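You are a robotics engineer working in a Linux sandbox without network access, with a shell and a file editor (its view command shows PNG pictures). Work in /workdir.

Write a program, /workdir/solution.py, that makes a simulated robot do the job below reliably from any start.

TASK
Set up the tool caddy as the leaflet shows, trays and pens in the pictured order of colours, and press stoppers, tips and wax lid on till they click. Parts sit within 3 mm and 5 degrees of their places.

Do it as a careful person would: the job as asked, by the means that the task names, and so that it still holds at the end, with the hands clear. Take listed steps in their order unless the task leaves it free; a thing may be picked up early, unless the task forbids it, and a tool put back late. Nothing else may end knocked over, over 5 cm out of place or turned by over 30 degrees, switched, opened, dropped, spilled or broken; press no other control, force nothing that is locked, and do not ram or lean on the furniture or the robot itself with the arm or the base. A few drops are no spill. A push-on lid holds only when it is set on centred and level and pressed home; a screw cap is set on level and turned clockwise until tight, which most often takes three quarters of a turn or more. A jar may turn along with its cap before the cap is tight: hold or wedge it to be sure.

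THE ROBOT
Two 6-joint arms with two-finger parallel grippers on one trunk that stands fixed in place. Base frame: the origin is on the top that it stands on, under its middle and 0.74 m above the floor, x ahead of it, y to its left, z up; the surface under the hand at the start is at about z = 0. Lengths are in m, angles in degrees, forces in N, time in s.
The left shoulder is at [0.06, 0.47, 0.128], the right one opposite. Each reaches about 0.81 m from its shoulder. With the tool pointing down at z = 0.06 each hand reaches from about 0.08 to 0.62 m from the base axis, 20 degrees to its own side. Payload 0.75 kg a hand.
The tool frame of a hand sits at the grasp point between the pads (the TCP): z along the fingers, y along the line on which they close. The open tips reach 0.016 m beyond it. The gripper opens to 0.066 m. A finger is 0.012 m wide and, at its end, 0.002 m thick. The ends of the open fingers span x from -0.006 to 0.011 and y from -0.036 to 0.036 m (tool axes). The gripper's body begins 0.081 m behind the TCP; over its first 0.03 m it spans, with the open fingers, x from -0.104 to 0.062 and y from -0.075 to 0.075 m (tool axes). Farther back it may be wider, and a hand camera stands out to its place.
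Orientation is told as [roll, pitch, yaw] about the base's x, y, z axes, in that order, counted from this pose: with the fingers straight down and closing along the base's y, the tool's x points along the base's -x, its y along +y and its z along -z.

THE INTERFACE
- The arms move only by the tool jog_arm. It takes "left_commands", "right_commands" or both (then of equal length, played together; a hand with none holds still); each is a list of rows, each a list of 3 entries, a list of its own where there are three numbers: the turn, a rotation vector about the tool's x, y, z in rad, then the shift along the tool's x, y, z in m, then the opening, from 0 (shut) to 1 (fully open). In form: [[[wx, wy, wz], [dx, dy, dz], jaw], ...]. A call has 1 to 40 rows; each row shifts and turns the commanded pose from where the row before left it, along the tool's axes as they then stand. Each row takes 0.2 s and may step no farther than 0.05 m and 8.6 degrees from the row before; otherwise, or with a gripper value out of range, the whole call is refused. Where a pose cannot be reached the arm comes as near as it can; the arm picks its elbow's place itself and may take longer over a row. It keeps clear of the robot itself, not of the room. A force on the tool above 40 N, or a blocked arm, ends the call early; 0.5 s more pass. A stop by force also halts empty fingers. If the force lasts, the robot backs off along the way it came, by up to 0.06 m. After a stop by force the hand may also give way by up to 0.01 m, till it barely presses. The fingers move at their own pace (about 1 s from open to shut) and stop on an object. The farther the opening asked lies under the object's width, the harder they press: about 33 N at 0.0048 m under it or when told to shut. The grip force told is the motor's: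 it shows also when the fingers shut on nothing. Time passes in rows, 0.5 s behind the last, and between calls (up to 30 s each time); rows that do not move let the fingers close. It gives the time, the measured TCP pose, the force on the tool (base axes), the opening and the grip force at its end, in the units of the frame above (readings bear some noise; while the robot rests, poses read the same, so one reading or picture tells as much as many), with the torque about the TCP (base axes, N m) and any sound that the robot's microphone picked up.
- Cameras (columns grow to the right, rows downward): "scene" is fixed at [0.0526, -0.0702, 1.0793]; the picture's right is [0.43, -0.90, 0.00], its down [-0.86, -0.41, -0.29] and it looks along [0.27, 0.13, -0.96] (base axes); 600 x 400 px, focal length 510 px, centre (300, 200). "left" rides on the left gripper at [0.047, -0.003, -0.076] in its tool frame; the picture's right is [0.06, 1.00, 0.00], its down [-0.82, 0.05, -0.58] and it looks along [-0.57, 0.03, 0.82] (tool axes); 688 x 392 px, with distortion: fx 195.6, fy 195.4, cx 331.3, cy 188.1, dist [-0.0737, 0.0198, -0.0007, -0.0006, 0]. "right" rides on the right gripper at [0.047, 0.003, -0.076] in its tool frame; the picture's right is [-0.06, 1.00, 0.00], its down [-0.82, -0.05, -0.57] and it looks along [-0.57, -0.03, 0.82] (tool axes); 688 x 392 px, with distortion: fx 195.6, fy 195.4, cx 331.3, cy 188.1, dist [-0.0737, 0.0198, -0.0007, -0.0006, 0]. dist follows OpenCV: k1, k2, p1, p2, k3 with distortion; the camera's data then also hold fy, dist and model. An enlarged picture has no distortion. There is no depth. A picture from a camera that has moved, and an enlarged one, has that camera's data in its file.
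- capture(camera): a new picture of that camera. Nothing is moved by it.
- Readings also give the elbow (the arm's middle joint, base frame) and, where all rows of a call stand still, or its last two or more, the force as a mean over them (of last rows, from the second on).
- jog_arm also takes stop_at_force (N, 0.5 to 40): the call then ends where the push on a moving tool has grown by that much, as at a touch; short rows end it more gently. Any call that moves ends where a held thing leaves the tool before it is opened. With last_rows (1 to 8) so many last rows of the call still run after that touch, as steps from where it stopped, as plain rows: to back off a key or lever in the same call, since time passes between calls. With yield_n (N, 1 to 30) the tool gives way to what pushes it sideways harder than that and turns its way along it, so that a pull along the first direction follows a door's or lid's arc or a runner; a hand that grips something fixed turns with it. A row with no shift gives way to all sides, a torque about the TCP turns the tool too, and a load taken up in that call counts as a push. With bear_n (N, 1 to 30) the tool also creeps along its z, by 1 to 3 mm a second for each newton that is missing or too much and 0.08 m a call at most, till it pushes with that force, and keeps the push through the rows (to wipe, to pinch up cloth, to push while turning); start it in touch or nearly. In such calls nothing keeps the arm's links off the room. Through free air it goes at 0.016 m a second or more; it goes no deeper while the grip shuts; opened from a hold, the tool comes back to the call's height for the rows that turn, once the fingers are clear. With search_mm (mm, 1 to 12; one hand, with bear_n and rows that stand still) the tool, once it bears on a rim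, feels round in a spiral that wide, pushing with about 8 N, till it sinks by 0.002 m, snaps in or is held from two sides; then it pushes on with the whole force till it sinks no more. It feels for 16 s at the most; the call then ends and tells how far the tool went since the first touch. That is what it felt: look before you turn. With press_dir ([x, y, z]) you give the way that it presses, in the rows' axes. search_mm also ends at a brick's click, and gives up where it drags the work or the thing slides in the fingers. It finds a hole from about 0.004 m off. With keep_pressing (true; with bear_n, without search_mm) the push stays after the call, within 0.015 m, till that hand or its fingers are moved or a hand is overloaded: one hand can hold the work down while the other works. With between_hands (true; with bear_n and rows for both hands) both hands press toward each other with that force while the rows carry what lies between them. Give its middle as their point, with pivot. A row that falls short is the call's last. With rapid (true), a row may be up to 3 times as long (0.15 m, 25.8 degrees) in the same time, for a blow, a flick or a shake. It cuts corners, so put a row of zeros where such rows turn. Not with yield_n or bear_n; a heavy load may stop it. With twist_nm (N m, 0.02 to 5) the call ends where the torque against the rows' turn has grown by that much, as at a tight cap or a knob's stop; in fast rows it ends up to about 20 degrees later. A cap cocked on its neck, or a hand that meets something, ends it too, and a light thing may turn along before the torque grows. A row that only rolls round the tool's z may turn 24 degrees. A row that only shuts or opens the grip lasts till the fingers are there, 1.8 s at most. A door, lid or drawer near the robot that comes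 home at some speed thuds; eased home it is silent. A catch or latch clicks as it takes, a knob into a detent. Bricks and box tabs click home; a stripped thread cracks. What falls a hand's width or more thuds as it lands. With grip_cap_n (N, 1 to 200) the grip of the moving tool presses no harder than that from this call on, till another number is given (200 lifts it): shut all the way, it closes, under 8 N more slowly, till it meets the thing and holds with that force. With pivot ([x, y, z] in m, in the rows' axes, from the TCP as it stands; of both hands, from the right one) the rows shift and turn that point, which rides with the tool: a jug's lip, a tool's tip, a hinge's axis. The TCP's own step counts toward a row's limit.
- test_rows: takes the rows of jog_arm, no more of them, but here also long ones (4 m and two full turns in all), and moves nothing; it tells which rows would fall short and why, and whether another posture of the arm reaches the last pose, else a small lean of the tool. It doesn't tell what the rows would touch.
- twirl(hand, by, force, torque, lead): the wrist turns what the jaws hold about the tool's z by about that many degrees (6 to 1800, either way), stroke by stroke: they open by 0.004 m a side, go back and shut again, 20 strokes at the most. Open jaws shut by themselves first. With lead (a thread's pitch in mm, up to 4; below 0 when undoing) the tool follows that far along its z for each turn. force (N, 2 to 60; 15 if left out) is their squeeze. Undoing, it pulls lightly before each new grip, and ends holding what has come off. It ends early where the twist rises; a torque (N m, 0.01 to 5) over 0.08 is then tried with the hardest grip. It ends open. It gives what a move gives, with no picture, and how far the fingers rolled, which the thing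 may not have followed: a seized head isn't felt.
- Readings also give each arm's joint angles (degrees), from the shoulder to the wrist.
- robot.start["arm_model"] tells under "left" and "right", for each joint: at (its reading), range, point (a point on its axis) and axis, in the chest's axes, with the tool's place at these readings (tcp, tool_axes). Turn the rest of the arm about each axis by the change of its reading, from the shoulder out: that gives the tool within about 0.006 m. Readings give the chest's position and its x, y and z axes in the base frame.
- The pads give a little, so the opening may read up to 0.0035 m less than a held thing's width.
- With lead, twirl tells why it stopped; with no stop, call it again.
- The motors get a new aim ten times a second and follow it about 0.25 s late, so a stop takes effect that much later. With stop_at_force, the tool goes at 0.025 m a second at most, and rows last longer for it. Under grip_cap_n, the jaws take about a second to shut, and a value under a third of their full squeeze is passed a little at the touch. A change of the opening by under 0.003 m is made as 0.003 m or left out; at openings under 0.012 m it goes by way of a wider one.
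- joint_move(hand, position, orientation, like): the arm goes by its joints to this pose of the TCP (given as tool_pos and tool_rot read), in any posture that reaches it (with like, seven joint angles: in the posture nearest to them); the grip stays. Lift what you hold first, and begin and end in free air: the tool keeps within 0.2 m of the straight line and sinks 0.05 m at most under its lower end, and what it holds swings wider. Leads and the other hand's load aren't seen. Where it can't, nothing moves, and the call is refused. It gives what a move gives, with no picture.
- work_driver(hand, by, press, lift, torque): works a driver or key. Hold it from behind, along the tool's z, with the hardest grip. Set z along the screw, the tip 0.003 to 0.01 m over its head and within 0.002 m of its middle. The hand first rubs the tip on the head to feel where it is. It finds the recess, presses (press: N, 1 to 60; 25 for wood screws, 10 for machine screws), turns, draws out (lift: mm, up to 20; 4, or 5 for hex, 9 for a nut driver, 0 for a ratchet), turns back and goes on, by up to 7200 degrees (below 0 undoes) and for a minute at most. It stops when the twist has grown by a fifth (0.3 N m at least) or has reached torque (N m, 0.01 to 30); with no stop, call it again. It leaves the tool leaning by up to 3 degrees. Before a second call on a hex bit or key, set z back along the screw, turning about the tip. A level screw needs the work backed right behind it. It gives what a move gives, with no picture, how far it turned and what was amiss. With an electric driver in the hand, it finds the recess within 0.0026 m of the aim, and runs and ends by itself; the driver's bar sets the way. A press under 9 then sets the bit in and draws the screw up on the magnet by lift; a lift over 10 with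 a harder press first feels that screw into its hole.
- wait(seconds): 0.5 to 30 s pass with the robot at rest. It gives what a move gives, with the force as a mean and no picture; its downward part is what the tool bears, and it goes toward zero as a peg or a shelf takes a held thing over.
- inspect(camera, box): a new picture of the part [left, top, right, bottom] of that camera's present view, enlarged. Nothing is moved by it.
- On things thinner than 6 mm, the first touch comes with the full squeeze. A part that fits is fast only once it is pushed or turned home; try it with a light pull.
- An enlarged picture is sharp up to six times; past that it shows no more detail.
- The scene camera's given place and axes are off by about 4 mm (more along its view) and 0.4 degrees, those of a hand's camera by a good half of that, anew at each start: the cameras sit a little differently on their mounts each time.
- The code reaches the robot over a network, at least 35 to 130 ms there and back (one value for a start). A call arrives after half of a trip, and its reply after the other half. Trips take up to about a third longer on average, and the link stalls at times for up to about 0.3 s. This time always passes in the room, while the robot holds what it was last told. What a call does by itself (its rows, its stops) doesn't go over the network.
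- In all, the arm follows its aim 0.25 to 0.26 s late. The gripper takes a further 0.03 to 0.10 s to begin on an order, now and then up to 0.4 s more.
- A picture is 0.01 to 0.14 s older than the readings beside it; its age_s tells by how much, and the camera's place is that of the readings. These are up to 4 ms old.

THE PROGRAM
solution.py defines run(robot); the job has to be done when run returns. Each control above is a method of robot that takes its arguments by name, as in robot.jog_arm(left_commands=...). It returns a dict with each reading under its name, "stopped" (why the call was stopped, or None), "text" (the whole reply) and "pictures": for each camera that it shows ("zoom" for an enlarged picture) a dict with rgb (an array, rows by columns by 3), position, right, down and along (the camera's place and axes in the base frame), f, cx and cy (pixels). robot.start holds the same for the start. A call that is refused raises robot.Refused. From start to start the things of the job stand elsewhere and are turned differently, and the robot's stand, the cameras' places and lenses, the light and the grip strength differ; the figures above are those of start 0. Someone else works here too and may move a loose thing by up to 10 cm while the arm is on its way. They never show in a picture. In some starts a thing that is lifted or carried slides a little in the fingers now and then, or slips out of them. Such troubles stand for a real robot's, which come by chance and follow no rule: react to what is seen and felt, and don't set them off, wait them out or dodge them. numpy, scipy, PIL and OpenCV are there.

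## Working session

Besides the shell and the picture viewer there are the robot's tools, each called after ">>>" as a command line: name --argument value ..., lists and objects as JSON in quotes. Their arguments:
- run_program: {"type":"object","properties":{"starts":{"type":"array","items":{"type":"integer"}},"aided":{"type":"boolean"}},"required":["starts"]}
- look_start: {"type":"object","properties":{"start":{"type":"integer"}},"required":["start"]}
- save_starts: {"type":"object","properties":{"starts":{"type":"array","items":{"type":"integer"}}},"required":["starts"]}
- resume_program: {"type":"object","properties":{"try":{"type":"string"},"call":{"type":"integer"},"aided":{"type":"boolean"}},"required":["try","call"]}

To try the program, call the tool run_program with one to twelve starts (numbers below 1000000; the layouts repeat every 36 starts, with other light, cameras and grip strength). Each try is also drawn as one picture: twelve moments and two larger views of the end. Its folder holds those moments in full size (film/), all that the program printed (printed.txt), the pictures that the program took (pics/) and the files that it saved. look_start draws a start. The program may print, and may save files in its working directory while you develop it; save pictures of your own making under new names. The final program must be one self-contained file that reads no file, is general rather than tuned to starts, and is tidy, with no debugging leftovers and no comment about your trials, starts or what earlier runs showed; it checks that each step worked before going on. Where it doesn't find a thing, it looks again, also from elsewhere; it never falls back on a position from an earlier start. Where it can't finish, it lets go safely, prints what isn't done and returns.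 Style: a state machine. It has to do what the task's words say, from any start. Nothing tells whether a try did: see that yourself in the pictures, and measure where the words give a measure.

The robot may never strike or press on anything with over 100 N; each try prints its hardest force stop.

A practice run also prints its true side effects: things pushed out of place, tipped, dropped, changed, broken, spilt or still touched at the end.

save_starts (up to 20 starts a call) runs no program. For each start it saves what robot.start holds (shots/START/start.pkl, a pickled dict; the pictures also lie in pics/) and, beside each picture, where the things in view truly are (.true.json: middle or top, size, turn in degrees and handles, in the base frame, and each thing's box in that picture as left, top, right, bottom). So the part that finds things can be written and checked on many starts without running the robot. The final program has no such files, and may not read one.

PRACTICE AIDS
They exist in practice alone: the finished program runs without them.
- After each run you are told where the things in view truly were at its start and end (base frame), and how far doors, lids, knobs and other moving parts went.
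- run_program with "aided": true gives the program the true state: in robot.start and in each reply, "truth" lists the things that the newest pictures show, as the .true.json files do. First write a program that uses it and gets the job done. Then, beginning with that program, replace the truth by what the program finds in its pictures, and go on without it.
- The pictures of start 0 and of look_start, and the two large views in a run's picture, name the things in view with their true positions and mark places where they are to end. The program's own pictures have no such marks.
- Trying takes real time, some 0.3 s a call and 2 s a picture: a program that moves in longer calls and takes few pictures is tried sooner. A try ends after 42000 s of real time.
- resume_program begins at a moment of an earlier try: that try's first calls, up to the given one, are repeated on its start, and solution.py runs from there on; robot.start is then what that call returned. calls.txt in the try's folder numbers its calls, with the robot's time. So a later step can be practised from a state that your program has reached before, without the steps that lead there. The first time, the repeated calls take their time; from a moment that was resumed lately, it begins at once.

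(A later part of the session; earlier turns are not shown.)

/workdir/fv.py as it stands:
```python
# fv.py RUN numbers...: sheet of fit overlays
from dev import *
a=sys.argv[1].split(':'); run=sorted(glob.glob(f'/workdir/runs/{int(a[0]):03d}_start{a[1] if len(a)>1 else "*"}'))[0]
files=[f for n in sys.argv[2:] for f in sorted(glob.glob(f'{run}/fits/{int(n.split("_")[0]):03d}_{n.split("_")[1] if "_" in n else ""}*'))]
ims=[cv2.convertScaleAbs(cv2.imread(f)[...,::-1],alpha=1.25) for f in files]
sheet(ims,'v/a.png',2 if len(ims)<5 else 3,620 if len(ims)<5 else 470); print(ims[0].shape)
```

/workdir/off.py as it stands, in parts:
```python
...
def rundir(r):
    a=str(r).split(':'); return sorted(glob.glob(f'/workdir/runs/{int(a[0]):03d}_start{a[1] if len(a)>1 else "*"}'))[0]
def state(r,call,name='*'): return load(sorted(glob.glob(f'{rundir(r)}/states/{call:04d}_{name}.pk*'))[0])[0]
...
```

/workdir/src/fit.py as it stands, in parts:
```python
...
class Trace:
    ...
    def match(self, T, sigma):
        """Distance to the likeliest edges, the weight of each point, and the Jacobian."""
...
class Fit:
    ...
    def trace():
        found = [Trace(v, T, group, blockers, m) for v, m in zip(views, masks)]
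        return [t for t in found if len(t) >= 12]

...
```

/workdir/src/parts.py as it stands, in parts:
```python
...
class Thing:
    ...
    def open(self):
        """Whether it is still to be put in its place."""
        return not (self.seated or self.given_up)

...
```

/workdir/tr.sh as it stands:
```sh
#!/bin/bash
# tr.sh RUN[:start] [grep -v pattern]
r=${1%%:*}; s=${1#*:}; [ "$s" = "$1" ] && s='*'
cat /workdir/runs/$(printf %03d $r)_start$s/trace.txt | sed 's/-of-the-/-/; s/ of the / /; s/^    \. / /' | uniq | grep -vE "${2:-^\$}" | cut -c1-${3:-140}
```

```bash
cd /workdir && cat > dg.py <<'EOF'
# dg.py RUN[:start]: digest of the notable lines of the traces
import sys,glob,re
a=sys.argv[1].split(':'); low=float(sys.argv[2]) if len(sys.argv)>2 else 0.66
for run in sorted(glob.glob(f'/workdir/runs/{int(a[0]):03d}_start{a[1] if len(a)>1 else "*"}')):
    print('==',run.split('/')[-1]); head=''; shown=None; last=''; who=''
    for l in open(run+'/trace.txt'):
        l=l.rstrip().replace('-of-the-','-').replace(' of the ',' ').replace('    . ',' ')
        if l.startswith('['):
            p=l.split(); st=p[3]; head=f'{p[0][1:]} {st}'
            if st=='locate': who=' '.join(p[4:])
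            if st in('turn','search','replan','release','abandon') or (st,last) in(('align','press'),('plan','check')): print(head,'|',who)
            last=st; continue
        m=re.match(r' fit (\S+) (\S+)',l)
        if 'SETBACK' in l or 'Error' in l or 'no way' in l or (l.startswith(' >>') and 'snap' not in l and 'click' not in l) or (m and (float(m[2])<low or 'slid' in m[1] and max(map(abs,map(float,re.findall(r'-?\d+\.\d',l.split('[',1)[1]))))>3)):
            print(head,l.strip()[:150])
EOF
python3 dg.py 27
```

```text
== 027_start1
112 search | white tray
112 search SETBACK white tray it was not where it was thought to be at search:85 call 145
477 align | purple pen
593 locate fit 187_examine-tip-orange-pen 0.65 [-1.0 0.4 -0.4][42.0 -4.6 -5.8]
622 turn | tip orange pen
622 turn fit 195_lying-tip-orange-pen 0.58 [0.6 2.6 -1.2][0.2 1.2 -9.1]
622 turn SETBACK tip orange pen it has moved at take:99 < turn:253 call 624
660 review fit 207_seated-tip-orange-pen 0.63 [0.3 3.4 -1.4][8.4 2.0 7.9]
== 027_start2
110 search | white tray
110 search SETBACK white tray it was not where it was thought to be at search:85 call 141
235 locate fit 103_examine-blue-tray 0.63 [-15.7 -3.3 -0.5][0.6 0.1 172.3]
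273 pick fit 114_slid-blue-tray 0.80 [1.7 0.5 -3.0][3.5 0.1 -0.0]
296 set_down SETBACK blue tray moving it doesn't bring it nearer to its place at set_down:137 call 303
709 search | tip teal pen
709 search SETBACK tip teal pen it was not where it was thought to be at search:85 call 745
745 search | tip teal pen
745 search SETBACK tip teal pen it was not where it was thought to be at search:85 call 781
781 search | tip teal pen
781 search SETBACK tip teal pen it was not where it was thought to be at search:85 call 813
825 search | tip teal pen
825 search SETBACK tip teal pen it was not where it was thought to be at search:85 call 861
```

```bash
cd /workdir && for s in 1 2; do ./tr.sh 27:$s | grep -E "found" | grep -E "white" ; done; ./tr.sh 27:2 "settle|miss" | sed -n '/^\[212/,/^\[325/p' | grep -E "plan |examine |locate|fit .*examine|width" | cut -c1-110 | head -50; python3 fv.py 27:1 187 189_held 191_held 194_seated 195 207_seated-tip-of-the-orange
```

```text
 found tray white 1.83@0.169,0.317
 found tip white 1.96@0.375,-0.431 1.95@0.354,-0.298 1.81@0.216,-0.111 1.77@0.153,0.339 1.69@-0.027,0.405 1.64@0.186,0.300 1.62@0.117,-0.386
 found tray white 1.65@0.170,0.326
 found tip white 1.97@0.353,-0.297 1.95@0.375,-0.432 1.74@0.215,-0.110 1.59@0.349,-0.633
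 found tray white 1.75@0.213,0.175
 found tip white 1.90@0.550,-0.378 1.89@0.416,-0.271 1.78@0.465,-0.002
 found tray white 1.75@0.214,0.174
 found tip white 1.91@0.416,-0.271 1.90@0.549,-0.378 1.75@0.464,-0.002
 found tip white
 found tip white
 found tip white 1.64@0.323,-0.200
 found tip white
(389, 688, 3)
```

View /workdir/v/a.png

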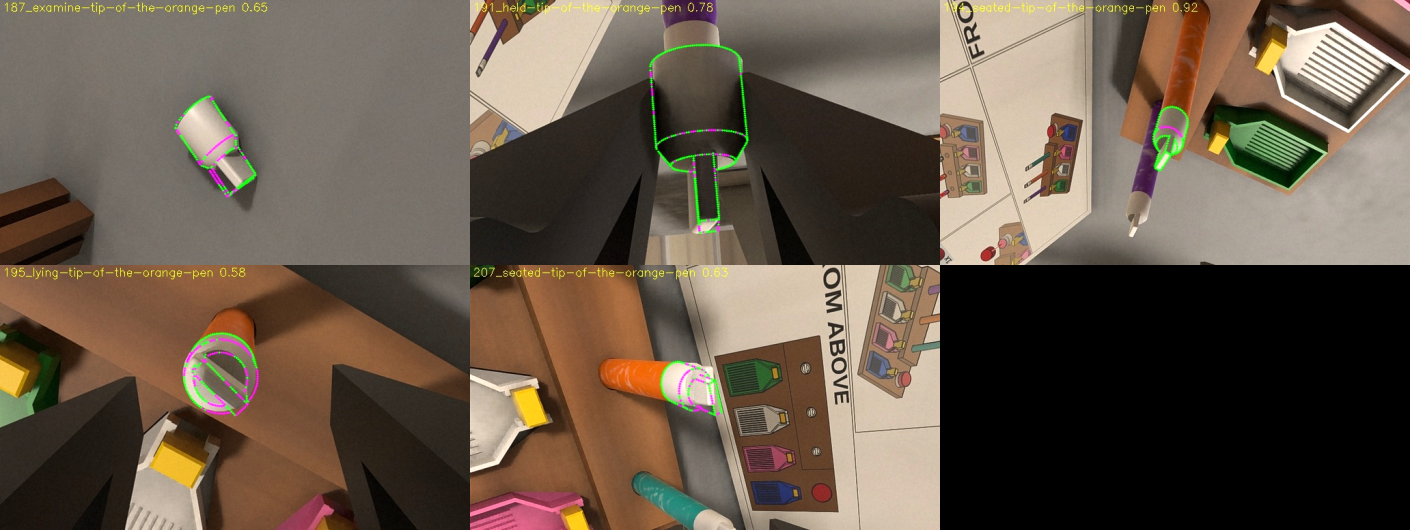

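```bash
cd /workdir && ./tr.sh 27:2 "settle|miss" | awk '/locate blue tray/{f=1} /locate stopper/{f=0} f' | grep -E "plan [lr]|examine |fit .*(examine|lying|held)|width" | cut -c1-100; echo; ./tr.sh 27:2 "settle|miss" | awk '/locate tip/{f=1} f' | grep -E "plan [lr]|examine |locate" | cut -c1-100 | head -40
```

```text
 examine blue tray 99 2.07/0.88
 fit 099_examine-blue-tray 0.88 [-1.6 1.5 16.9][-178.7 -14.9 0.1]
 plan left False 45.20 [0.6 0.0 -0.8] [-0.8 0.0 -0.6]
 fit 100_lying-blue-tray 0.77 [1.0 0.5 0.2][0.0 0.0 -0.0]
 width 43.70 32.90
 fit 101_held-blue-tray 0.73 [0.1 0.1 -0.1][0.1 -0.0 -0.3]
 fit 102_held-blue-tray 0.77 [-0.2 -0.1 -0.1][0.0 0.2 -0.1]
 examine blue tray 103 1.85/0.63
 fit 103_examine-blue-tray 0.63 [-15.7 -3.3 -0.5][0.6 0.1 172.3]
 examine blue tray 104 1.98/0.76
 fit 104_examine-blue-tray 0.76 [-0.2 -0.7 0.2][-0.1 -0.4 7.2]
 plan left False 45.20 [0.7 -0.0 -0.7] [-0.7 -0.0 -0.7]
 fit 105_lying-blue-tray 0.83 [-0.2 -0.3 -0.5][0.1 0.0 0.4]
 width 44.20 32.90
 fit 106_held-blue-tray 0.83 [0.0 0.2 0.6][0.1 -0.0 -0.1]
 fit 107_held-blue-tray 0.83 [0.1 0.0 0.1][0.1 -0.1 0.0]
 examine blue tray 108 2.03/0.81
 fit 108_examine-blue-tray 0.81 [-0.1 -0.4 16.9][-161.8 78.3 0.1]
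 plan left False 45.20 [0.0 -0.0 -1.0] [0.0 -0.0 -1.0]
 fit 109_lying-blue-tray 0.68 [-0.3 0.4 -0.5][0.0 0.1 -0.2]
 width 43.70 33.10
 fit 110_held-blue-tray 0.80 [-0.2 -0.1 0.1][-0.0 -0.2 -0.1]
 fit 111_held-blue-tray 0.80 [-0.0 -0.0 -0.0][0.0 -0.1 0.0]
 examine blue tray 112 2.04/0.86
 fit 112_examine-blue-tray 0.86 [2.1 0.7 -0.4][-2.5 -0.6 -0.2]
 plan left False 45.20 [0.7 0.0 -0.7] [-0.7 -0.0 -0.7]
 fit 113_lying-blue-tray 0.75 [-0.9 -0.7 -0.7][0.8 0.0 0.8]
 width 43.90 33.10
 fit 114_held-blue-tray 0.66 [-0.1 -1.3 -0.8][3.3 -1.2 0.3]
 fit 115_held-blue-tray 0.79 [-0.0 -0.1 -0.1][-0.1 -0.0 0.0]
 examine blue tray 116 2.10/0.88
 fit 116_examine-blue-tray 0.88 [-7.4 -11.0 -0.9][0.2 0.3 -177.5]
 plan left False 45.20 [0.7 0.0 -0.7] [-0.7 0.0 -0.7]
 fit 117_lying-blue-tray 0.84 [-0.4 0.1 0.1][-0.0 0.0 -0.0]
 width 44.20 33.40
 fit 118_held-blue-tray 0.83 [-0.1 0.2 0.6][0.1 -0.0 -0.0]
 fit 119_held-blue-tray 0.84 [0.0 0.1 0.0][0.1 -0.1 0.0]
 examine blue tray 120 2.16/0.93
 fit 120_examine-blue-tray 0.93 [-0.1 0.1 -0.4][-0.0 -0.1 0.0]
 plan right True 45.20 [0.0 -0.0 -1.0] [0.0 -0.0 -1.0]
 fit 121_lying-blue-tray 0.94 [-1.2 -0.8 -0.4][0.1 0.0 -0.1]
 width 43.70 33.00
 fit 122_held-blue-tray 0.93 [-0.2 -0.0 0.5][-0.1 -0.1 0.2]
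 fit 123_held-blue-tray 0.92 [0.1 -0.0 0.0][0.0 -0.3 -0.0]

[526 t=804 cpu=49] locate tip teal pen
 examine tip teal pen 173 1.84/0.17
 plan right False 14.00 [0.3 -0.0 -1.0] [0.3 -0.0 -1.0]
[544 t=838 cpu=50] locate purple pen
 examine purple pen 177 2.08/0.12
 plan right True 13.80 [-0.5 0.0 -0.9] [0.9 0.0 -0.5]
[570 t=875 cpu=52] locate orange pen
 examine orange pen 184 2.01/0.14
 plan right True 13.80 [-0.7 0.0 -0.7] [0.7 0.0 -0.7]
[597 t=917 cpu=54] locate teal pen
 examine teal pen 191 2.11/0.15
 plan right True 13.80 [-0.7 -0.0 -0.7] [0.7 0.0 -0.7]
[622 t=958 cpu=55] locate tip purple pen
 examine tip purple pen 198 1.74/0.13
 plan right True 14.00 [-0.5 0.0 -0.9] [0.9 0.0 -0.5]
[653 t=999 cpu=57] locate tip orange pen
 examine tip orange pen 205 2.02/0.20
 plan right True 14.00 [-0.5 0.0 -0.9] [0.9 0.0 -0.5]
[681 t=1040 cpu=58] locate tip teal pen
 examine tip teal pen 212 1.80/0.12
 plan right False 14.00 [0.7 0.0 -0.7] [-0.7 0.0 -0.7]
[697 t=1065 cpu=60] locate tip teal pen
 examine tip teal pen 216
 examine tip teal pen 217 1.32/0.04
 examine tip teal pen 218 1.65/0.02
 examine tip teal pen 219
 examine tip teal pen 220
 examine tip teal pen 221
[745 t=1121 cpu=64] locate tip teal pen
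[781 t=1159 cpu=66] locate tip teal pen
[813 t=1195 cpu=68] locate tip teal pen
 examine tip teal pen 294 1.44/0.01
 examine tip teal pen 295
 examine tip teal pen 296 1.67/0.07
 examine tip teal pen 297
 examine tip teal pen 298
 examine tip teal pen 299
```

```bash
cd /workdir && python3 fv.py 27:2 99 101_held 104 108 112 116 212 218 296
```

```text
(389, 688, 3)
```

View /workdir/v/a.png

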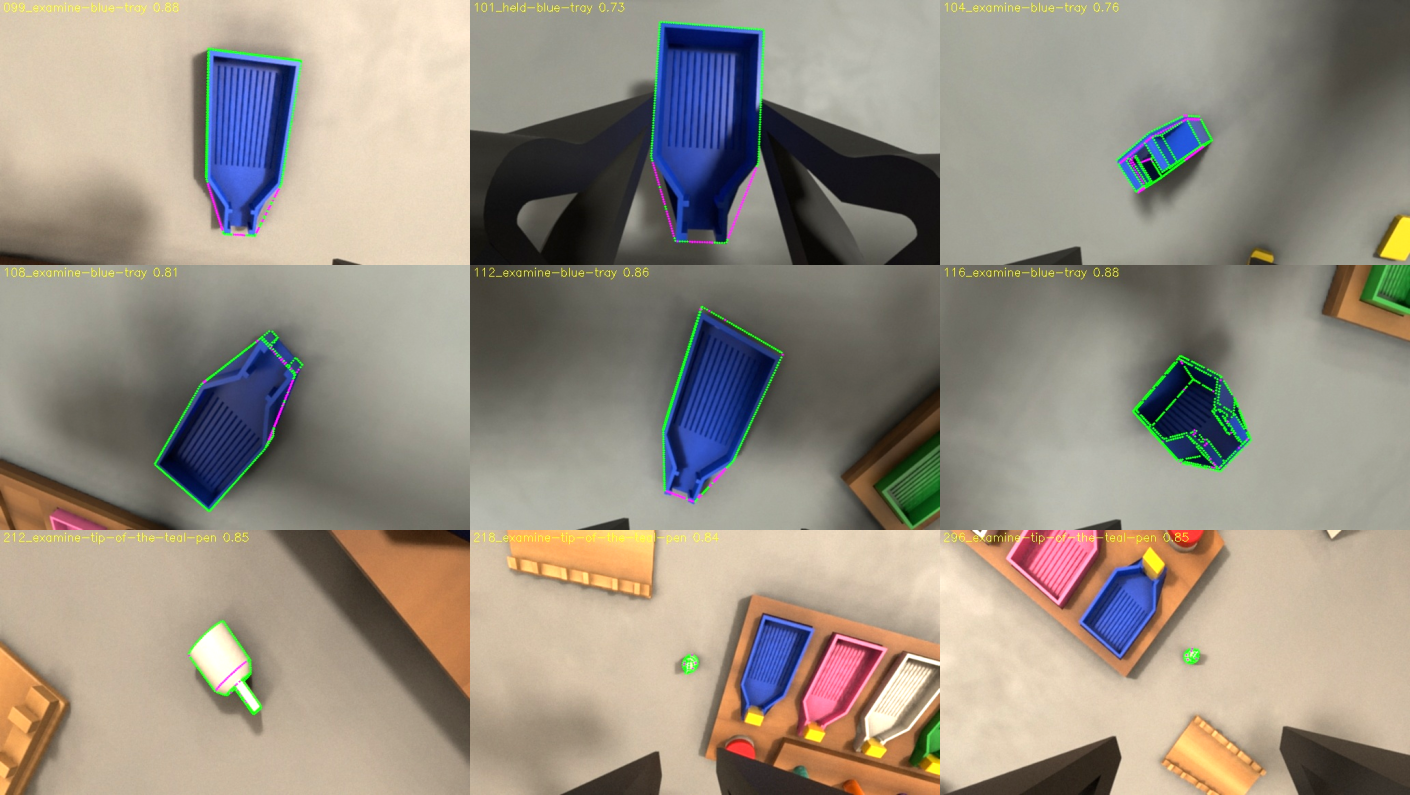

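```bash
cd /workdir && ls && wc -l src/*.py 2>/dev/null; cat conf.json; cat solution.py
```

```text
__pycache__
a.txt
b.txt
cal.pkl
cal2.pkl
cal3.pkl
conf.json
dev.py
devrun.py
dg.py
e1.py
ed.py
fv.py
leaf.pkl
log6.pkl
log7.pkl
mont.py
off.py
pics
refine.py
replay.py
rs.py
runs
shapes_dev.py
shots
solution.py
src
start0
stub.py
t1.py
t10.py
t11.py
t12.py
t13.py
t2.py
t3.py
t4.py
t5.py
t6.py
t7.py
t8.py
t9.py
tr.sh
truthlist.py
v
   238 src/arm.py
   345 src/fit.py
   166 src/geom.py
   350 src/job.py
   271 src/look.py
   202 src/parts.py
   200 src/plan.py
   363 src/sight.py
    38 src/tracing.py
   253 src/world.py
  2426 total
{"halt":"sum(t.setbacks for t in job.world.things)+job.setbacks>5"}
import sys; sys.path.insert(0,'/workdir')
from devrun import run
```

```bash
cd /workdir && cat src/tracing.py src/geom.py src/fit.py
```

```text
"""dev only: lines that start with 'trace' are removed by the build"""
import numpy as np, cv2, os, pickle
ON={'print':False,'views':[], 'n':0}
def fmt(a):
    if isinstance(a,np.ndarray): return '['+' '.join(f'{x:.1f}' for x in a.ravel())+']'
    if isinstance(a,(float,np.floating)): return f'{a:.2f}'
    return str(a)
def trace(*a):
    if ON['print']: log('    .',*[fmt(x) for x in a])
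def log(*a):
    with open('trace.txt','a') as f: print(*a,file=f)
def trace_sound(r):
    for l in r['text'].split('\n'):
        if not l.startswith(('t:','left_','right_','chest','left joints','right joints','stops so far')): trace('>>',l[:200])
def trace_view(v):
    ON['n']+=1; v.number=ON['n']
    if ON['print']:
        os.makedirs('views',exist_ok=True)
        pickle.dump(dict(png=cv2.imencode('.png',v.rgb)[1],f=v.f,centre=v.centre,q=v.q,opening=v.opening,arm=v.arm.name),open(f'views/{v.number:03d}.pkl','wb'))
def trace_fit(tag,view,fit,T0=None):
    if not ON['print']: return
    im=view.rgb.copy()
    for t in fit.traces:
        if t.view is view:
            uv,_=t.lines(fit.T); w=t.match(fit.T,1.0)[1]/t.weight
            for p,x in zip(uv,w): cv2.circle(im,(int(p[0]*4),int(p[1]*4)),4,(0,255,0) if x>0.4 else (255,0,255),-1,cv2.LINE_AA,2)
    os.makedirs('fits',exist_ok=True); name=f"{view.number:03d}_{tag.replace(' ','-')}"
    cv2.putText(im,f'{name} {fit.score:.2f}',(4,16),0,0.55,(255,255,0),1); cv2.imwrite(f'fits/{name}.jpg',im[...,::-1])
    d=''
    if T0 is not None:
        d=fmt((fit.T[:3,3]-T0[:3,3])*1000)+fmt(np.degrees(cv2.Rodrigues(fit.T[:3,:3]@T0[:3,:3].T)[0]))
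    trace('fit',name,fit.score,d)

def trace_move(arm,start,goal,free):
    if ON['print']:
        with open('moves.pkl','ab') as f: pickle.dump((arm.name,start,goal,arm.q,arm.aim,arm.bias.copy(),arm.play(arm.q),free),f)

def trace_call(*a): pass
import itertools
import math

import cv2
import numpy as np
from tracing import *

# ---------------------------------------------------------------- geometry

RAD = math.pi / 180
X, Y, Z = np.eye(3)
TOOL_DOWN = np.diag([-1.0, 1.0, -1.0])


def unit(v):
    v = np.asarray(v, float)
    return v / (np.linalg.norm(v) + 1e-12)


def rot(w):
    """Rotation matrix of a rotation vector."""
    return cv2.Rodrigues(np.asarray(w, float).reshape(3, 1))[0]


def rotvec(R):
    return cv2.Rodrigues(np.ascontiguousarray(R[:3, :3], float))[0].ravel()


def rx(a):
    c, s = math.cos(a), math.sin(a)
    return np.array([[1, 0, 0], [0, c, -s], [0, s, c]])


def ry(a):
    c, s = math.cos(a), math.sin(a)
    return np.array([[c, 0, s], [0, 1, 0], [-s, 0, c]])


def rz(a):
    c, s = math.cos(a), math.sin(a)
    return np.array([[c, -s, 0], [s, c, 0], [0, 0, 1]])


def pose(R=None, p=None):
    T = np.eye(4)
    if R is not None:
        T[:3, :3] = R
    if p is not None:
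        T[:3, 3] = p
    return T


def inv(T):
    R = T[:3, :3].T
    return pose(R, -R @ T[:3, 3])


def apply(T, P):
    return np.asarray(P, float) @ T[:3, :3].T + T[:3, 3]


def shifted(T, d):
    """The pose moved by d in the base frame."""
    return pose(T[:3, :3], T[:3, 3] + np.asarray(d, float))


def gap(A, B):
    """Distance (m) and angle (rad) between two poses."""
    return (float(np.linalg.norm(A[:3, 3] - B[:3, 3])),
            float(np.linalg.norm(rotvec(A[:3, :3].T @ B[:3, :3]))))


def blend(A, B, s):
    w = rotvec(A[:3, :3].T @ B[:3, :3])
    return pose(A[:3, :3] @ rot(w * s), A[:3, 3] + s * (B[:3, 3] - A[:3, 3]))


def wrap(a):
    return (a + math.pi) % (2 * math.pi) - math.pi


def heading(v):
    return math.atan2(v[1], v[0])


def from_rpy(rpy):
    r, p, y = np.asarray(rpy, float) * RAD
    return rz(y) @ ry(p) @ rx(r) @ TOOL_DOWN


def to_rpy(R):
    M = R[:3, :3] @ TOOL_DOWN
    return [math.atan2(M[2, 1], M[2, 2]) / RAD,
            -math.asin(max(-1.0, min(1.0, M[2, 0]))) / RAD,
            math.atan2(M[1, 0], M[0, 0]) / RAD]


# -------------------------------------------------------------- kinematics

class Chain:
    """Kinematics of one arm: six joints with a spherical wrist."""

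    UPPER_BEND = math.atan2(0.06, 0.3)
    FLANGE = np.array([[0.0, 0, 1], [0, 1, 0], [-1, 0, 0]])
    USED = [0, 1, 3, 4, 5, 6]

    def __init__(self, model, chest):
        points = np.array(model["point"])
        self.side = 1.0 if model["axis"][0][2] > 0 else -1.0
        self.shoulder = points[1] + np.asarray(chest)
        self.upper = float(np.linalg.norm(points[3] - points[1]))
        self.fore = float(np.linalg.norm(points[5] - points[3]))
        self.hand = float(np.linalg.norm(np.array(model["tcp"]) - points[5]))
        self.low, self.high = (np.array(model["range"])[self.USED] * RAD).T

    def frames(self, q):
        """Joint axes, a point on each, and the pose of the tool."""
        s = self.side
        R1 = rz(s * q[0])
        lean = q[1] + self.UPPER_BEND
        elbow = self.shoulder + self.upper * (R1 @ [math.sin(lean), 0, math.cos(lean)])
        R3 = R1 @ ry(q[1] + q[2] - math.pi / 2)
        wrist = elbow + self.fore * R3[:, 0]
        R4 = R3 @ rx(s * q[3])
        R6 = R4 @ ry(q[4]) @ rx(s * q[5])
        axes = np.array([s * Z, R1[:, 1], R1[:, 1], s * R3[:, 0], R4[:, 1], s * R6[:, 0]])
        points = np.array([self.shoulder, self.shoulder, elbow, wrist, wrist, wrist])
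        return axes, points, pose(R6 @ self.FLANGE, wrist + self.hand * R6[:, 0])

    def forward(self, q):
        return self.frames(q)[2]

    def jacobian(self, q):
        """Rows: the tool's shift, then its turn, both in base axes."""
        axes, points, T = self.frames(q)
        return np.vstack([np.cross(axes, T[:3, 3] - points).T, axes.T])

    def solve(self, T, flipped=False):
        """Joint angles for a tool pose (elbow up), ranges unchecked; None beyond reach."""
        d = T[:3, 3] - self.hand * T[:3, 2] - self.shoulder
        a, b, c = self.upper, self.fore, math.sqrt(d @ d)
        if not abs(a - b) + 0.02 < c < a + b:
            return None
        turn = math.atan2(d[1], d[0])
        lean = (math.atan2(math.hypot(d[0], d[1]), d[2])
                - math.acos((a * a + c * c - b * b) / (2 * a * c)))
        q2 = lean - self.UPPER_BEND
        q3 = math.pi - math.acos((a * a + b * b - c * c) / (2 * a * b)) + self.UPPER_BEND
        M = (rz(turn) @ ry(q2 + q3 - math.pi / 2)).T @ T[:3, :3] @ self.FLANGE.T
        k = -1.0 if flipped else 1.0
        q5 = k * math.acos(max(-1.0, min(1.0, M[0, 0])))
        q4 = math.atan2(k * M[1, 0], -k * M[2, 0])
        q6 = math.atan2(k * M[0, 1], k * M[0, 2])
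        s = self.side
        return np.array([s * turn, q2, q3, s * q4, q5, s * q6])

    def nearest(self, T, like):
        """The solution in the same wrist posture as the joint angles like."""
        found = [q for q in (self.solve(T), self.solve(T, True)) if q is not None]
        if not found:
            return None
        found = [like + wrap(q - like) for q in found]
        return min(found, key=lambda q: np.abs(q - like).sum())

    def margin(self, q):
        return float(min((q - self.low).min(), (self.high - q).min()))
from geom import *

# ------------------------------------------------------ pictures and models

class View:
    """An undistorted picture with its pinhole camera (pose: camera to base)."""

    def __init__(self, picture, camera_pose=None):
        self.rgb = np.ascontiguousarray(picture["rgb"])
        self.height, self.width = self.rgb.shape[:2]
        self.f = float(picture["f"])
        self.centre = np.array([picture["cx"], picture["cy"]], float) - 0.5
        self.pose = camera_of(picture) if camera_pose is None else camera_pose
        self.cache = {}

    def project(self, P):
        C = apply(inv(self.pose), P)
        return self.f * C[..., :2] / np.maximum(C[..., 2:], 1e-4) + self.centre

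    def rays(self, uv):
        d = (np.asarray(uv, float) - self.centre) / self.f
        return np.concatenate([d, np.ones(d.shape[:-1] + (1,))], -1) @ self.pose[:3, :3].T

    def on_level(self, uv, z):
        """Where the rays through these pixels meet the level plane at height z."""
        d, eye = self.rays(uv), self.pose[:3, 3]
        return eye + d * ((z - eye[2]) / np.minimum(d[..., 2:], -1e-6))

    def inside(self, uv, border=0):
        return ((uv[..., 0] >= border) & (uv[..., 0] <= self.width - 1 - border)
                & (uv[..., 1] >= border) & (uv[..., 1] <= self.height - 1 - border))

    def pixels_per_m(self, point):
        return self.f / max(0.02, apply(inv(self.pose), point)[2])

    def smooth(self, sigma):
        """Blurred brightness and two colour differences."""
        if sigma not in self.cache:
            mix = np.array([[0.33, 0.34, 0.33], [0.7, -0.7, 0], [0.4, 0.4, -0.8]], np.float32)
            image = cv2.transform(self.rgb.astype(np.float32), mix)
            self.cache[sigma] = cv2.GaussianBlur(image, (0, 0), sigma)
        return self.cache[sigma]


def camera_of(picture):
    u, _, vt = np.linalg.svd(np.array([picture["right"], picture["down"], picture["along"]]).T)
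    return pose(u @ vt, picture["position"])


def sample(image, uv):
    uv = np.asarray(uv, np.float32)
    flat = uv.reshape(-1, 2)
    rows = -(-len(flat) // 1024)
    grid = np.zeros((rows * 1024, 2), np.float32)
    grid[:len(flat)] = flat
    out = cv2.remap(image, grid.reshape(rows, 1024, 2), None, cv2.INTER_LINEAR,
                    borderMode=cv2.BORDER_REPLICATE)
    return out.reshape((-1,) + image.shape[2:])[:len(flat)].reshape(uv.shape[:-1] + image.shape[2:])


class Shape:
    """A body as its edges (with both face normals) and its triangles."""

    def __init__(self):
        self.edges = np.zeros((0, 4, 3))
        self.weight = np.zeros(0)
        self.outline_only = np.zeros(0, bool)
        self.triangles = np.zeros((0, 3, 3))

    def loft(self, rings, weights=None, sides=1.0, curved=False, ends=(-Z, Z), caps=(True, True)):
        """Adds the surface through rings that run anticlockwise, seen from the last one."""
        rings = np.asarray(rings, float)
        after = np.roll(rings, -1, 1)
        normals = np.cross(after[1:] - rings[:-1], rings[1:] - after[:-1])
        normals /= np.linalg.norm(normals, axis=2, keepdims=True) + 1e-15
        count = rings.shape[1]
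        faces = np.concatenate([np.broadcast_to(ends[0], (1, count, 3)), normals,
                                np.broadcast_to(ends[1], (1, count, 3))])
        weights = np.ones(len(rings)) if weights is None else np.asarray(weights, float)
        sides = np.broadcast_to(sides, (len(rings) - 1, count))
        around = np.stack([rings, after, faces[:-1], faces[1:]], 2).reshape(-1, 4, 3)
        upward = np.stack([rings[:-1], rings[1:], normals, np.roll(normals, 1, 1)], 2).reshape(-1, 4, 3)
        weight = np.r_[np.repeat(weights, count), sides.ravel()]
        outline = np.r_[np.repeat(weights < 0, count), np.full(len(upward), curved) | (sides.ravel() < 0)]
        keep = weight != 0
        self.edges = np.concatenate([self.edges, np.concatenate([around, upward])[keep]])
        self.weight = np.r_[self.weight, np.abs(weight[keep])]
        self.outline_only = np.r_[self.outline_only, outline[keep]]
        coarse = rings[:, ::3] if curved else rings
        after = np.roll(coarse, -1, 1)
        parts = [self.triangles,
                 np.stack([coarse[:-1], after[:-1], after[1:]], 2).reshape(-1, 3, 3),
                 np.stack([coarse[:-1], after[1:], coarse[1:]], 2).reshape(-1, 3, 3)]
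        for ring, capped in zip(coarse[[0, -1]], caps):
            if capped:
                parts.append(np.stack([np.broadcast_to(ring[0], ring[2:].shape), ring[1:-1], ring[2:]], 1))
        self.triangles = np.concatenate(parts)
        return self

    def prism(self, outline, low, high, **options):
        return self.loft([level(outline, low), level(outline, high)], **options)

    def hollow(self, outline, low, high, **options):
        """Adds a pocket that is open at the top."""
        return self.loft([level(outline, low)[::-1], level(outline, high)[::-1]],
                         ends=(Z, Z), caps=(False, False), **options)

    def turned(self, profile, **options):
        """Adds a body of revolution from (radius, height) pairs."""
        return self.loft([level(circle(r), z) for r, z in profile], curved=True, **options)

    @property
    def vertices(self):
        return self.triangles.reshape(-1, 3)

    def points(self, eye, spacing):
        """Points on the edges that face the eye: edge numbers and places along them."""
        a, b, n1, n2 = self.edges.transpose(1, 0, 2)
        sight = eye - (a + b) / 2
        sight /= np.linalg.norm(sight, axis=1, keepdims=True)
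        front1, front2 = (n1 * sight).sum(1) > 0, (n2 * sight).sum(1) > 0
        concave = (np.cross(n1, n2) * (b - a)).sum(1) > 1e-9
        seen = np.where(self.outline_only, (front1 ^ front2) & ~concave,
                        np.where(concave, front1 & front2, front1 | front2))
        length = np.linalg.norm(np.cross(b - a, sight), axis=1) * seen
        ends = np.cumsum(length)
        marks = np.arange(spacing / 2, ends[-1], spacing)
        index = np.searchsorted(ends, marks)
        return index, 1 - (ends[index] - marks) / length[index]

    def at(self, index, share):
        a, b = self.edges[index, 0], self.edges[index, 1]
        return a + share[:, None] * (b - a), (b - a) / np.linalg.norm(b - a, axis=1, keepdims=True)

    def hides(self, P, eye, clear=0.0006):
        """Which of the points (in this shape's frame) the shape hides from the eye."""
        a, b, c = (self.triangles - eye).transpose(1, 0, 2)
        sides = np.stack([np.cross(a, b), np.cross(b, c), np.cross(c, a)])
        volume = (sides[0] * c).sum(1)
        sides = (sides * np.sign(volume)[:, None]).astype(np.float32)
        d = P - eye
        reach = np.linalg.norm(d, axis=1)
        s0, s1, s2 = (d / reach[:, None]).astype(np.float32) @ sides.transpose(0, 2, 1)
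        hit = (s0 > 0) & (s1 > 0) & (s2 > 0)
        return (hit & (np.abs(volume) < (s0 + s1 + s2) * (reach[:, None] - clear))).any(1)


def level(outline, z):
    outline = np.asarray(outline, float)
    return np.c_[outline, np.full(len(outline), z)]


def circle(radius, centre=(0, 0), count=48):
    a = np.arange(count) * 2 * math.pi / count
    return np.c_[np.cos(a), np.sin(a)] * radius + centre


def rectangle(x0, x1, y0, y1):
    return np.array([[x0, y0], [x1, y0], [x1, y1], [x0, y1]], float)


def mirrored(half):
    """A whole outline from its right half, given from front to back."""
    half = np.asarray(half, float)
    return np.vstack([half, half[::-1] * [-1, 1]])


# ------------------------------------------------------------ edge fitting

def cover(view, bodies, grow=0):
    """Mask of the pixels that convex bodies (arrays of corners in the base frame) cover."""
    mask = np.zeros((view.height, view.width), np.uint8)
    for corners in bodies:
        ahead = apply(inv(view.pose), corners)[:, 2] > 0.004
        if ahead.sum() >= 3:
            uv = np.clip(view.project(corners[ahead]), -8000, 8000)
            cv2.fillConvexPoly(mask, cv2.convexHull(np.round(uv).astype(np.int32)), 1)
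    return cv2.dilate(mask, np.ones((2 * grow + 1,) * 2, np.uint8)) if grow else mask


class Trace:
    """The visible edge points of posed shapes in one view, and the picture's edges near them."""

    def __init__(self, view, T, group, blockers=(), mask=None, count=320):
        self.view = view
        bodies = [(shape, T @ place) for shape, place in group] + list(blockers)
        eye = view.pose[:3, 3]
        middle = view.on_level([view.width / 2, view.height / 2], T[2, 3])
        size = max(np.ptp(shape.vertices, axis=0).max() for shape, _ in group)
        near = T[:3, 3] if size < 0.15 or np.linalg.norm(middle - T[:3, 3]) > 0.2 else middle
        self.scale = view.pixels_per_m(near)
        spacing = max(3.0 / self.scale, min(size, view.width / self.scale) / 90)
        found = []
        for number, (shape, place) in enumerate(group):
            index, share = shape.points(apply(inv(T @ place), eye), spacing)
            P, D = shape.at(index, share)
            found.append(np.c_[apply(place, P), D @ place[:3, :3].T, shape.weight[index],
                               np.full(len(P), number), index, share])
        rows = np.vstack(found)
        world = apply(T, rows[:, :3])
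        uv = view.project(world)
        keep = view.inside(uv, 3) & (apply(inv(view.pose), world)[:, 2] > 0.02)
        if mask is not None:
            keep &= sample(mask, uv) == 0
        rows = rows[keep]
        rows = rows[np.unique(np.linspace(0, len(rows) - 1, min(len(rows), 2 * count)).astype(int))]
        for shape, place in bodies:
            if len(rows):
                back = inv(place)
                rows = rows[~shape.hides(apply(back @ T, rows[:, :3]), apply(back, eye))]
        self.P, self.D, self.weight, self.source = rows[:, :3], rows[:, 3:6], rows[:, 6], rows[:, 7:]

    def __len__(self):
        return len(self.P)

    def lines(self, T):
        """Picture positions and unit normals of the points at this pose."""
        uv = self.view.project(apply(T, self.P))
        along = self.view.project(apply(T, self.P + 1e-4 * self.D)) - uv
        along /= np.linalg.norm(along, axis=1, keepdims=True) + 1e-12
        return uv, along[:, ::-1] * [1, -1]

    def search(self, T, radius, most=4):
        """Finds the strongest edges of the picture across each point, within radius pixels."""
        self.uv, self.normal = self.lines(T)
        step = 0.5 if radius <= 8 else 1.0 if radius <= 20 else 2.0
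        steps = np.arange(-radius - 2 * step, radius + 2.5 * step, step)
        across = self.uv[:, None] + steps[:, None] * self.normal[:, None]
        along = self.normal[:, None, ::-1] * [1, -1] * (1 + step)
        image = self.view.smooth(0.4 + 0.8 * step)
        profile = sum(sample(image, across + k * along) for k in (-1, 0, 1)) / 3
        slope = np.linalg.norm(profile[:, 2:] - profile[:, :-2], axis=2) / (2 * step)
        before, here, behind = slope[:, :-2], slope[:, 1:-1], slope[:, 2:]
        contrast = here * (0.6 + 0.8 * step) / (25 + profile[:, 2:-2, 0])
        contrast = np.where((here >= before) & (here > behind), contrast, 0)
        best = np.argsort(-contrast, axis=1)[:, :most]
        pick = lambda a: np.take_along_axis(a, best, 1)
        bend = np.minimum(pick(before) - 2 * pick(here) + pick(behind), -1e-6)
        self.offset = steps[2:-2][best] + step * np.clip((pick(before) - pick(behind)) / (2 * bend), -1, 1)
        self.strength = pick(contrast) ** 2 / (pick(contrast) ** 2 + 0.02 ** 2)

    def match(self, T, sigma):
        """Distance to the likeliest edges, the weight of each point, and the Jacobian."""
        M = inv(self.view.pose) @ T
        C = apply(M, self.P)
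        uv = self.view.f * C[:, :2] / C[:, 2:] + self.view.centre
        miss = self.offset - ((uv - self.uv) * self.normal).sum(1, keepdims=True)
        likely = self.strength * np.exp(-0.5 * (miss / sigma) ** 2)
        total = likely.sum(1) + 1e-9
        pull = np.c_[self.normal, -(self.normal * C[:, :2]).sum(1) / C[:, 2]] * (self.view.f / C[:, 2:])
        pull = pull @ M[:3, :3]
        return ((likely * miss).sum(1) / total, self.weight * total / (total + 0.3),
                np.c_[pull, np.cross(self.P, pull)])

    def best_shift(self, T, radius):
        """The shift in the picture, within radius pixels, that puts most points on edges."""
        step = max(1.0, radius / 12)
        image = self.view.smooth(round(0.4 + 0.6 * step, 1))
        light = (0.6 + 0.6 * step) / (25 + image[..., :1])
        gx = cv2.Sobel(image, -1, 1, 0, ksize=1) * light / 2
        gy = cv2.Sobel(image, -1, 0, 1, ksize=1) * light / 2
        tensor = np.stack([(gx * gx).sum(2), (gx * gy).sum(2), (gy * gy).sum(2)], 2)
        few = slice(None, None, 1 + len(self) // 160)
        uv, n = (a[few] for a in self.lines(T))
        span = np.arange(-radius, radius + step / 2, step)
        shifts = np.stack(np.meshgrid(span, span), -1).reshape(-1, 2)
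        t = sample(tensor, uv + shifts[:, None])
        across = t[..., 0] * n[:, 0] ** 2 + 2 * t[..., 1] * n[:, 0] * n[:, 1] + t[..., 2] * n[:, 1] ** 2
        power = np.maximum(across - 3 * (t[..., 0] + t[..., 2] - across), 0)
        score = (power / (power + 0.035 ** 2)) @ self.weight[few]
        return shifts[np.argmax(score * (1 - 0.12 * (shifts ** 2).sum(1) / radius ** 2))]


def nudged(T, step):
    return T @ pose(rot(step[3:]), step[:3])


def offset_of(T0, T):
    D = inv(T0) @ T
    return np.r_[D[:3, 3], rotvec(D)]


class Fit:
    """A fitted pose, the share of edge points that the picture bears out, and its information."""

    def __init__(self, T, score=0.0, information=None, traces=()):
        self.T, self.score, self.traces = T, score, traces
        self.information = np.zeros((6, 6)) if information is None else information


def fit_pose(views, group, T0, prior, reach, blockers=(), masks=None, slide=0.0):
    """Fits rigidly joined shapes to the edges in the views.

    prior is the 6 x 6 information about the pose (shift, then turn, in its own axes),
    reach how far (m) an edge may lie from its guess, slide how far the whole may.
    """
    masks = masks or [None] * len(views)
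    T = T0

    def trace():
        found = [Trace(v, T, group, blockers, m) for v, m in zip(views, masks)]
        return [t for t in found if len(t) >= 12]

    traces = trace()
    if traces and slide:
        first = traces[0]
        shift = first.best_shift(T, max(4.0, slide * first.scale))
        uv, normal = first.lines(T)
        first.search(T, 2)
        J = first.match(T, 1.0)[2]
        H = J.T @ J / len(J) * 4 + prior + np.diag([0, 0, 0, 1e5, 1e5, 1e5])
        T = nudged(T, np.linalg.solve(H, J.T @ (normal @ shift) / len(J) * 4))
        traces = trace()
    H = np.zeros((6, 6))
    for stage, share in enumerate((1.0, 0.45, 0.0)):
        if stage == 2:
            traces = trace()
        if not traces:
            return Fit(T0)
        radii = [float(np.clip(reach * share * t.scale, 3.0, 40.0)) for t in traces]
        for t, radius in zip(traces, radii):
            t.search(T, radius)
        for narrowing in (0.55, 0.55, 0.45, 0.45, 0.35, 0.3, 0.25, 0.25):
            H, g = np.zeros((6, 6)), np.zeros(6)
            for t, radius in zip(traces, radii):
                sigma = max(0.8, radius * narrowing)
                miss, weight, J = t.match(T, sigma)
                weight = weight * min(1.0, 40 / len(t)) / (0.5 * sigma) ** 2
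                H += (J.T * weight) @ J
                g += J.T @ (weight * miss)
            T = nudged(T, np.linalg.solve(H + prior, g - prior @ offset_of(T0, T)))
    weights = [t.match(T, 1.0)[1].sum() * 1.3 / t.weight.sum() for t in traces]
    return Fit(T, float(np.average(weights, weights=[len(t) for t in traces])), H, traces)


def freed(information, roll):
    """The information about a pose that may also have rolled by so many degrees about its own z."""
    return np.linalg.inv(np.linalg.inv(information) + np.diag([0, 0, 0, 0, 0, (roll * RAD) ** 2]))


def spread(shift, turn, frame=np.eye(4)):
    """Information for a pose of which a frame is known to these shifts (m) and turns (degrees) in its own axes."""
    into = np.kron(np.eye(2), frame[:3, :3].T)
    into[:3, 3:] = frame[:3, :3].T @ np.cross(np.eye(3), frame[:3, 3]).T
    return into.T @ np.diag(1 / np.r_[np.broadcast_to(shift, 3), np.broadcast_to(turn, 3) * RAD] ** 2) @ into
```

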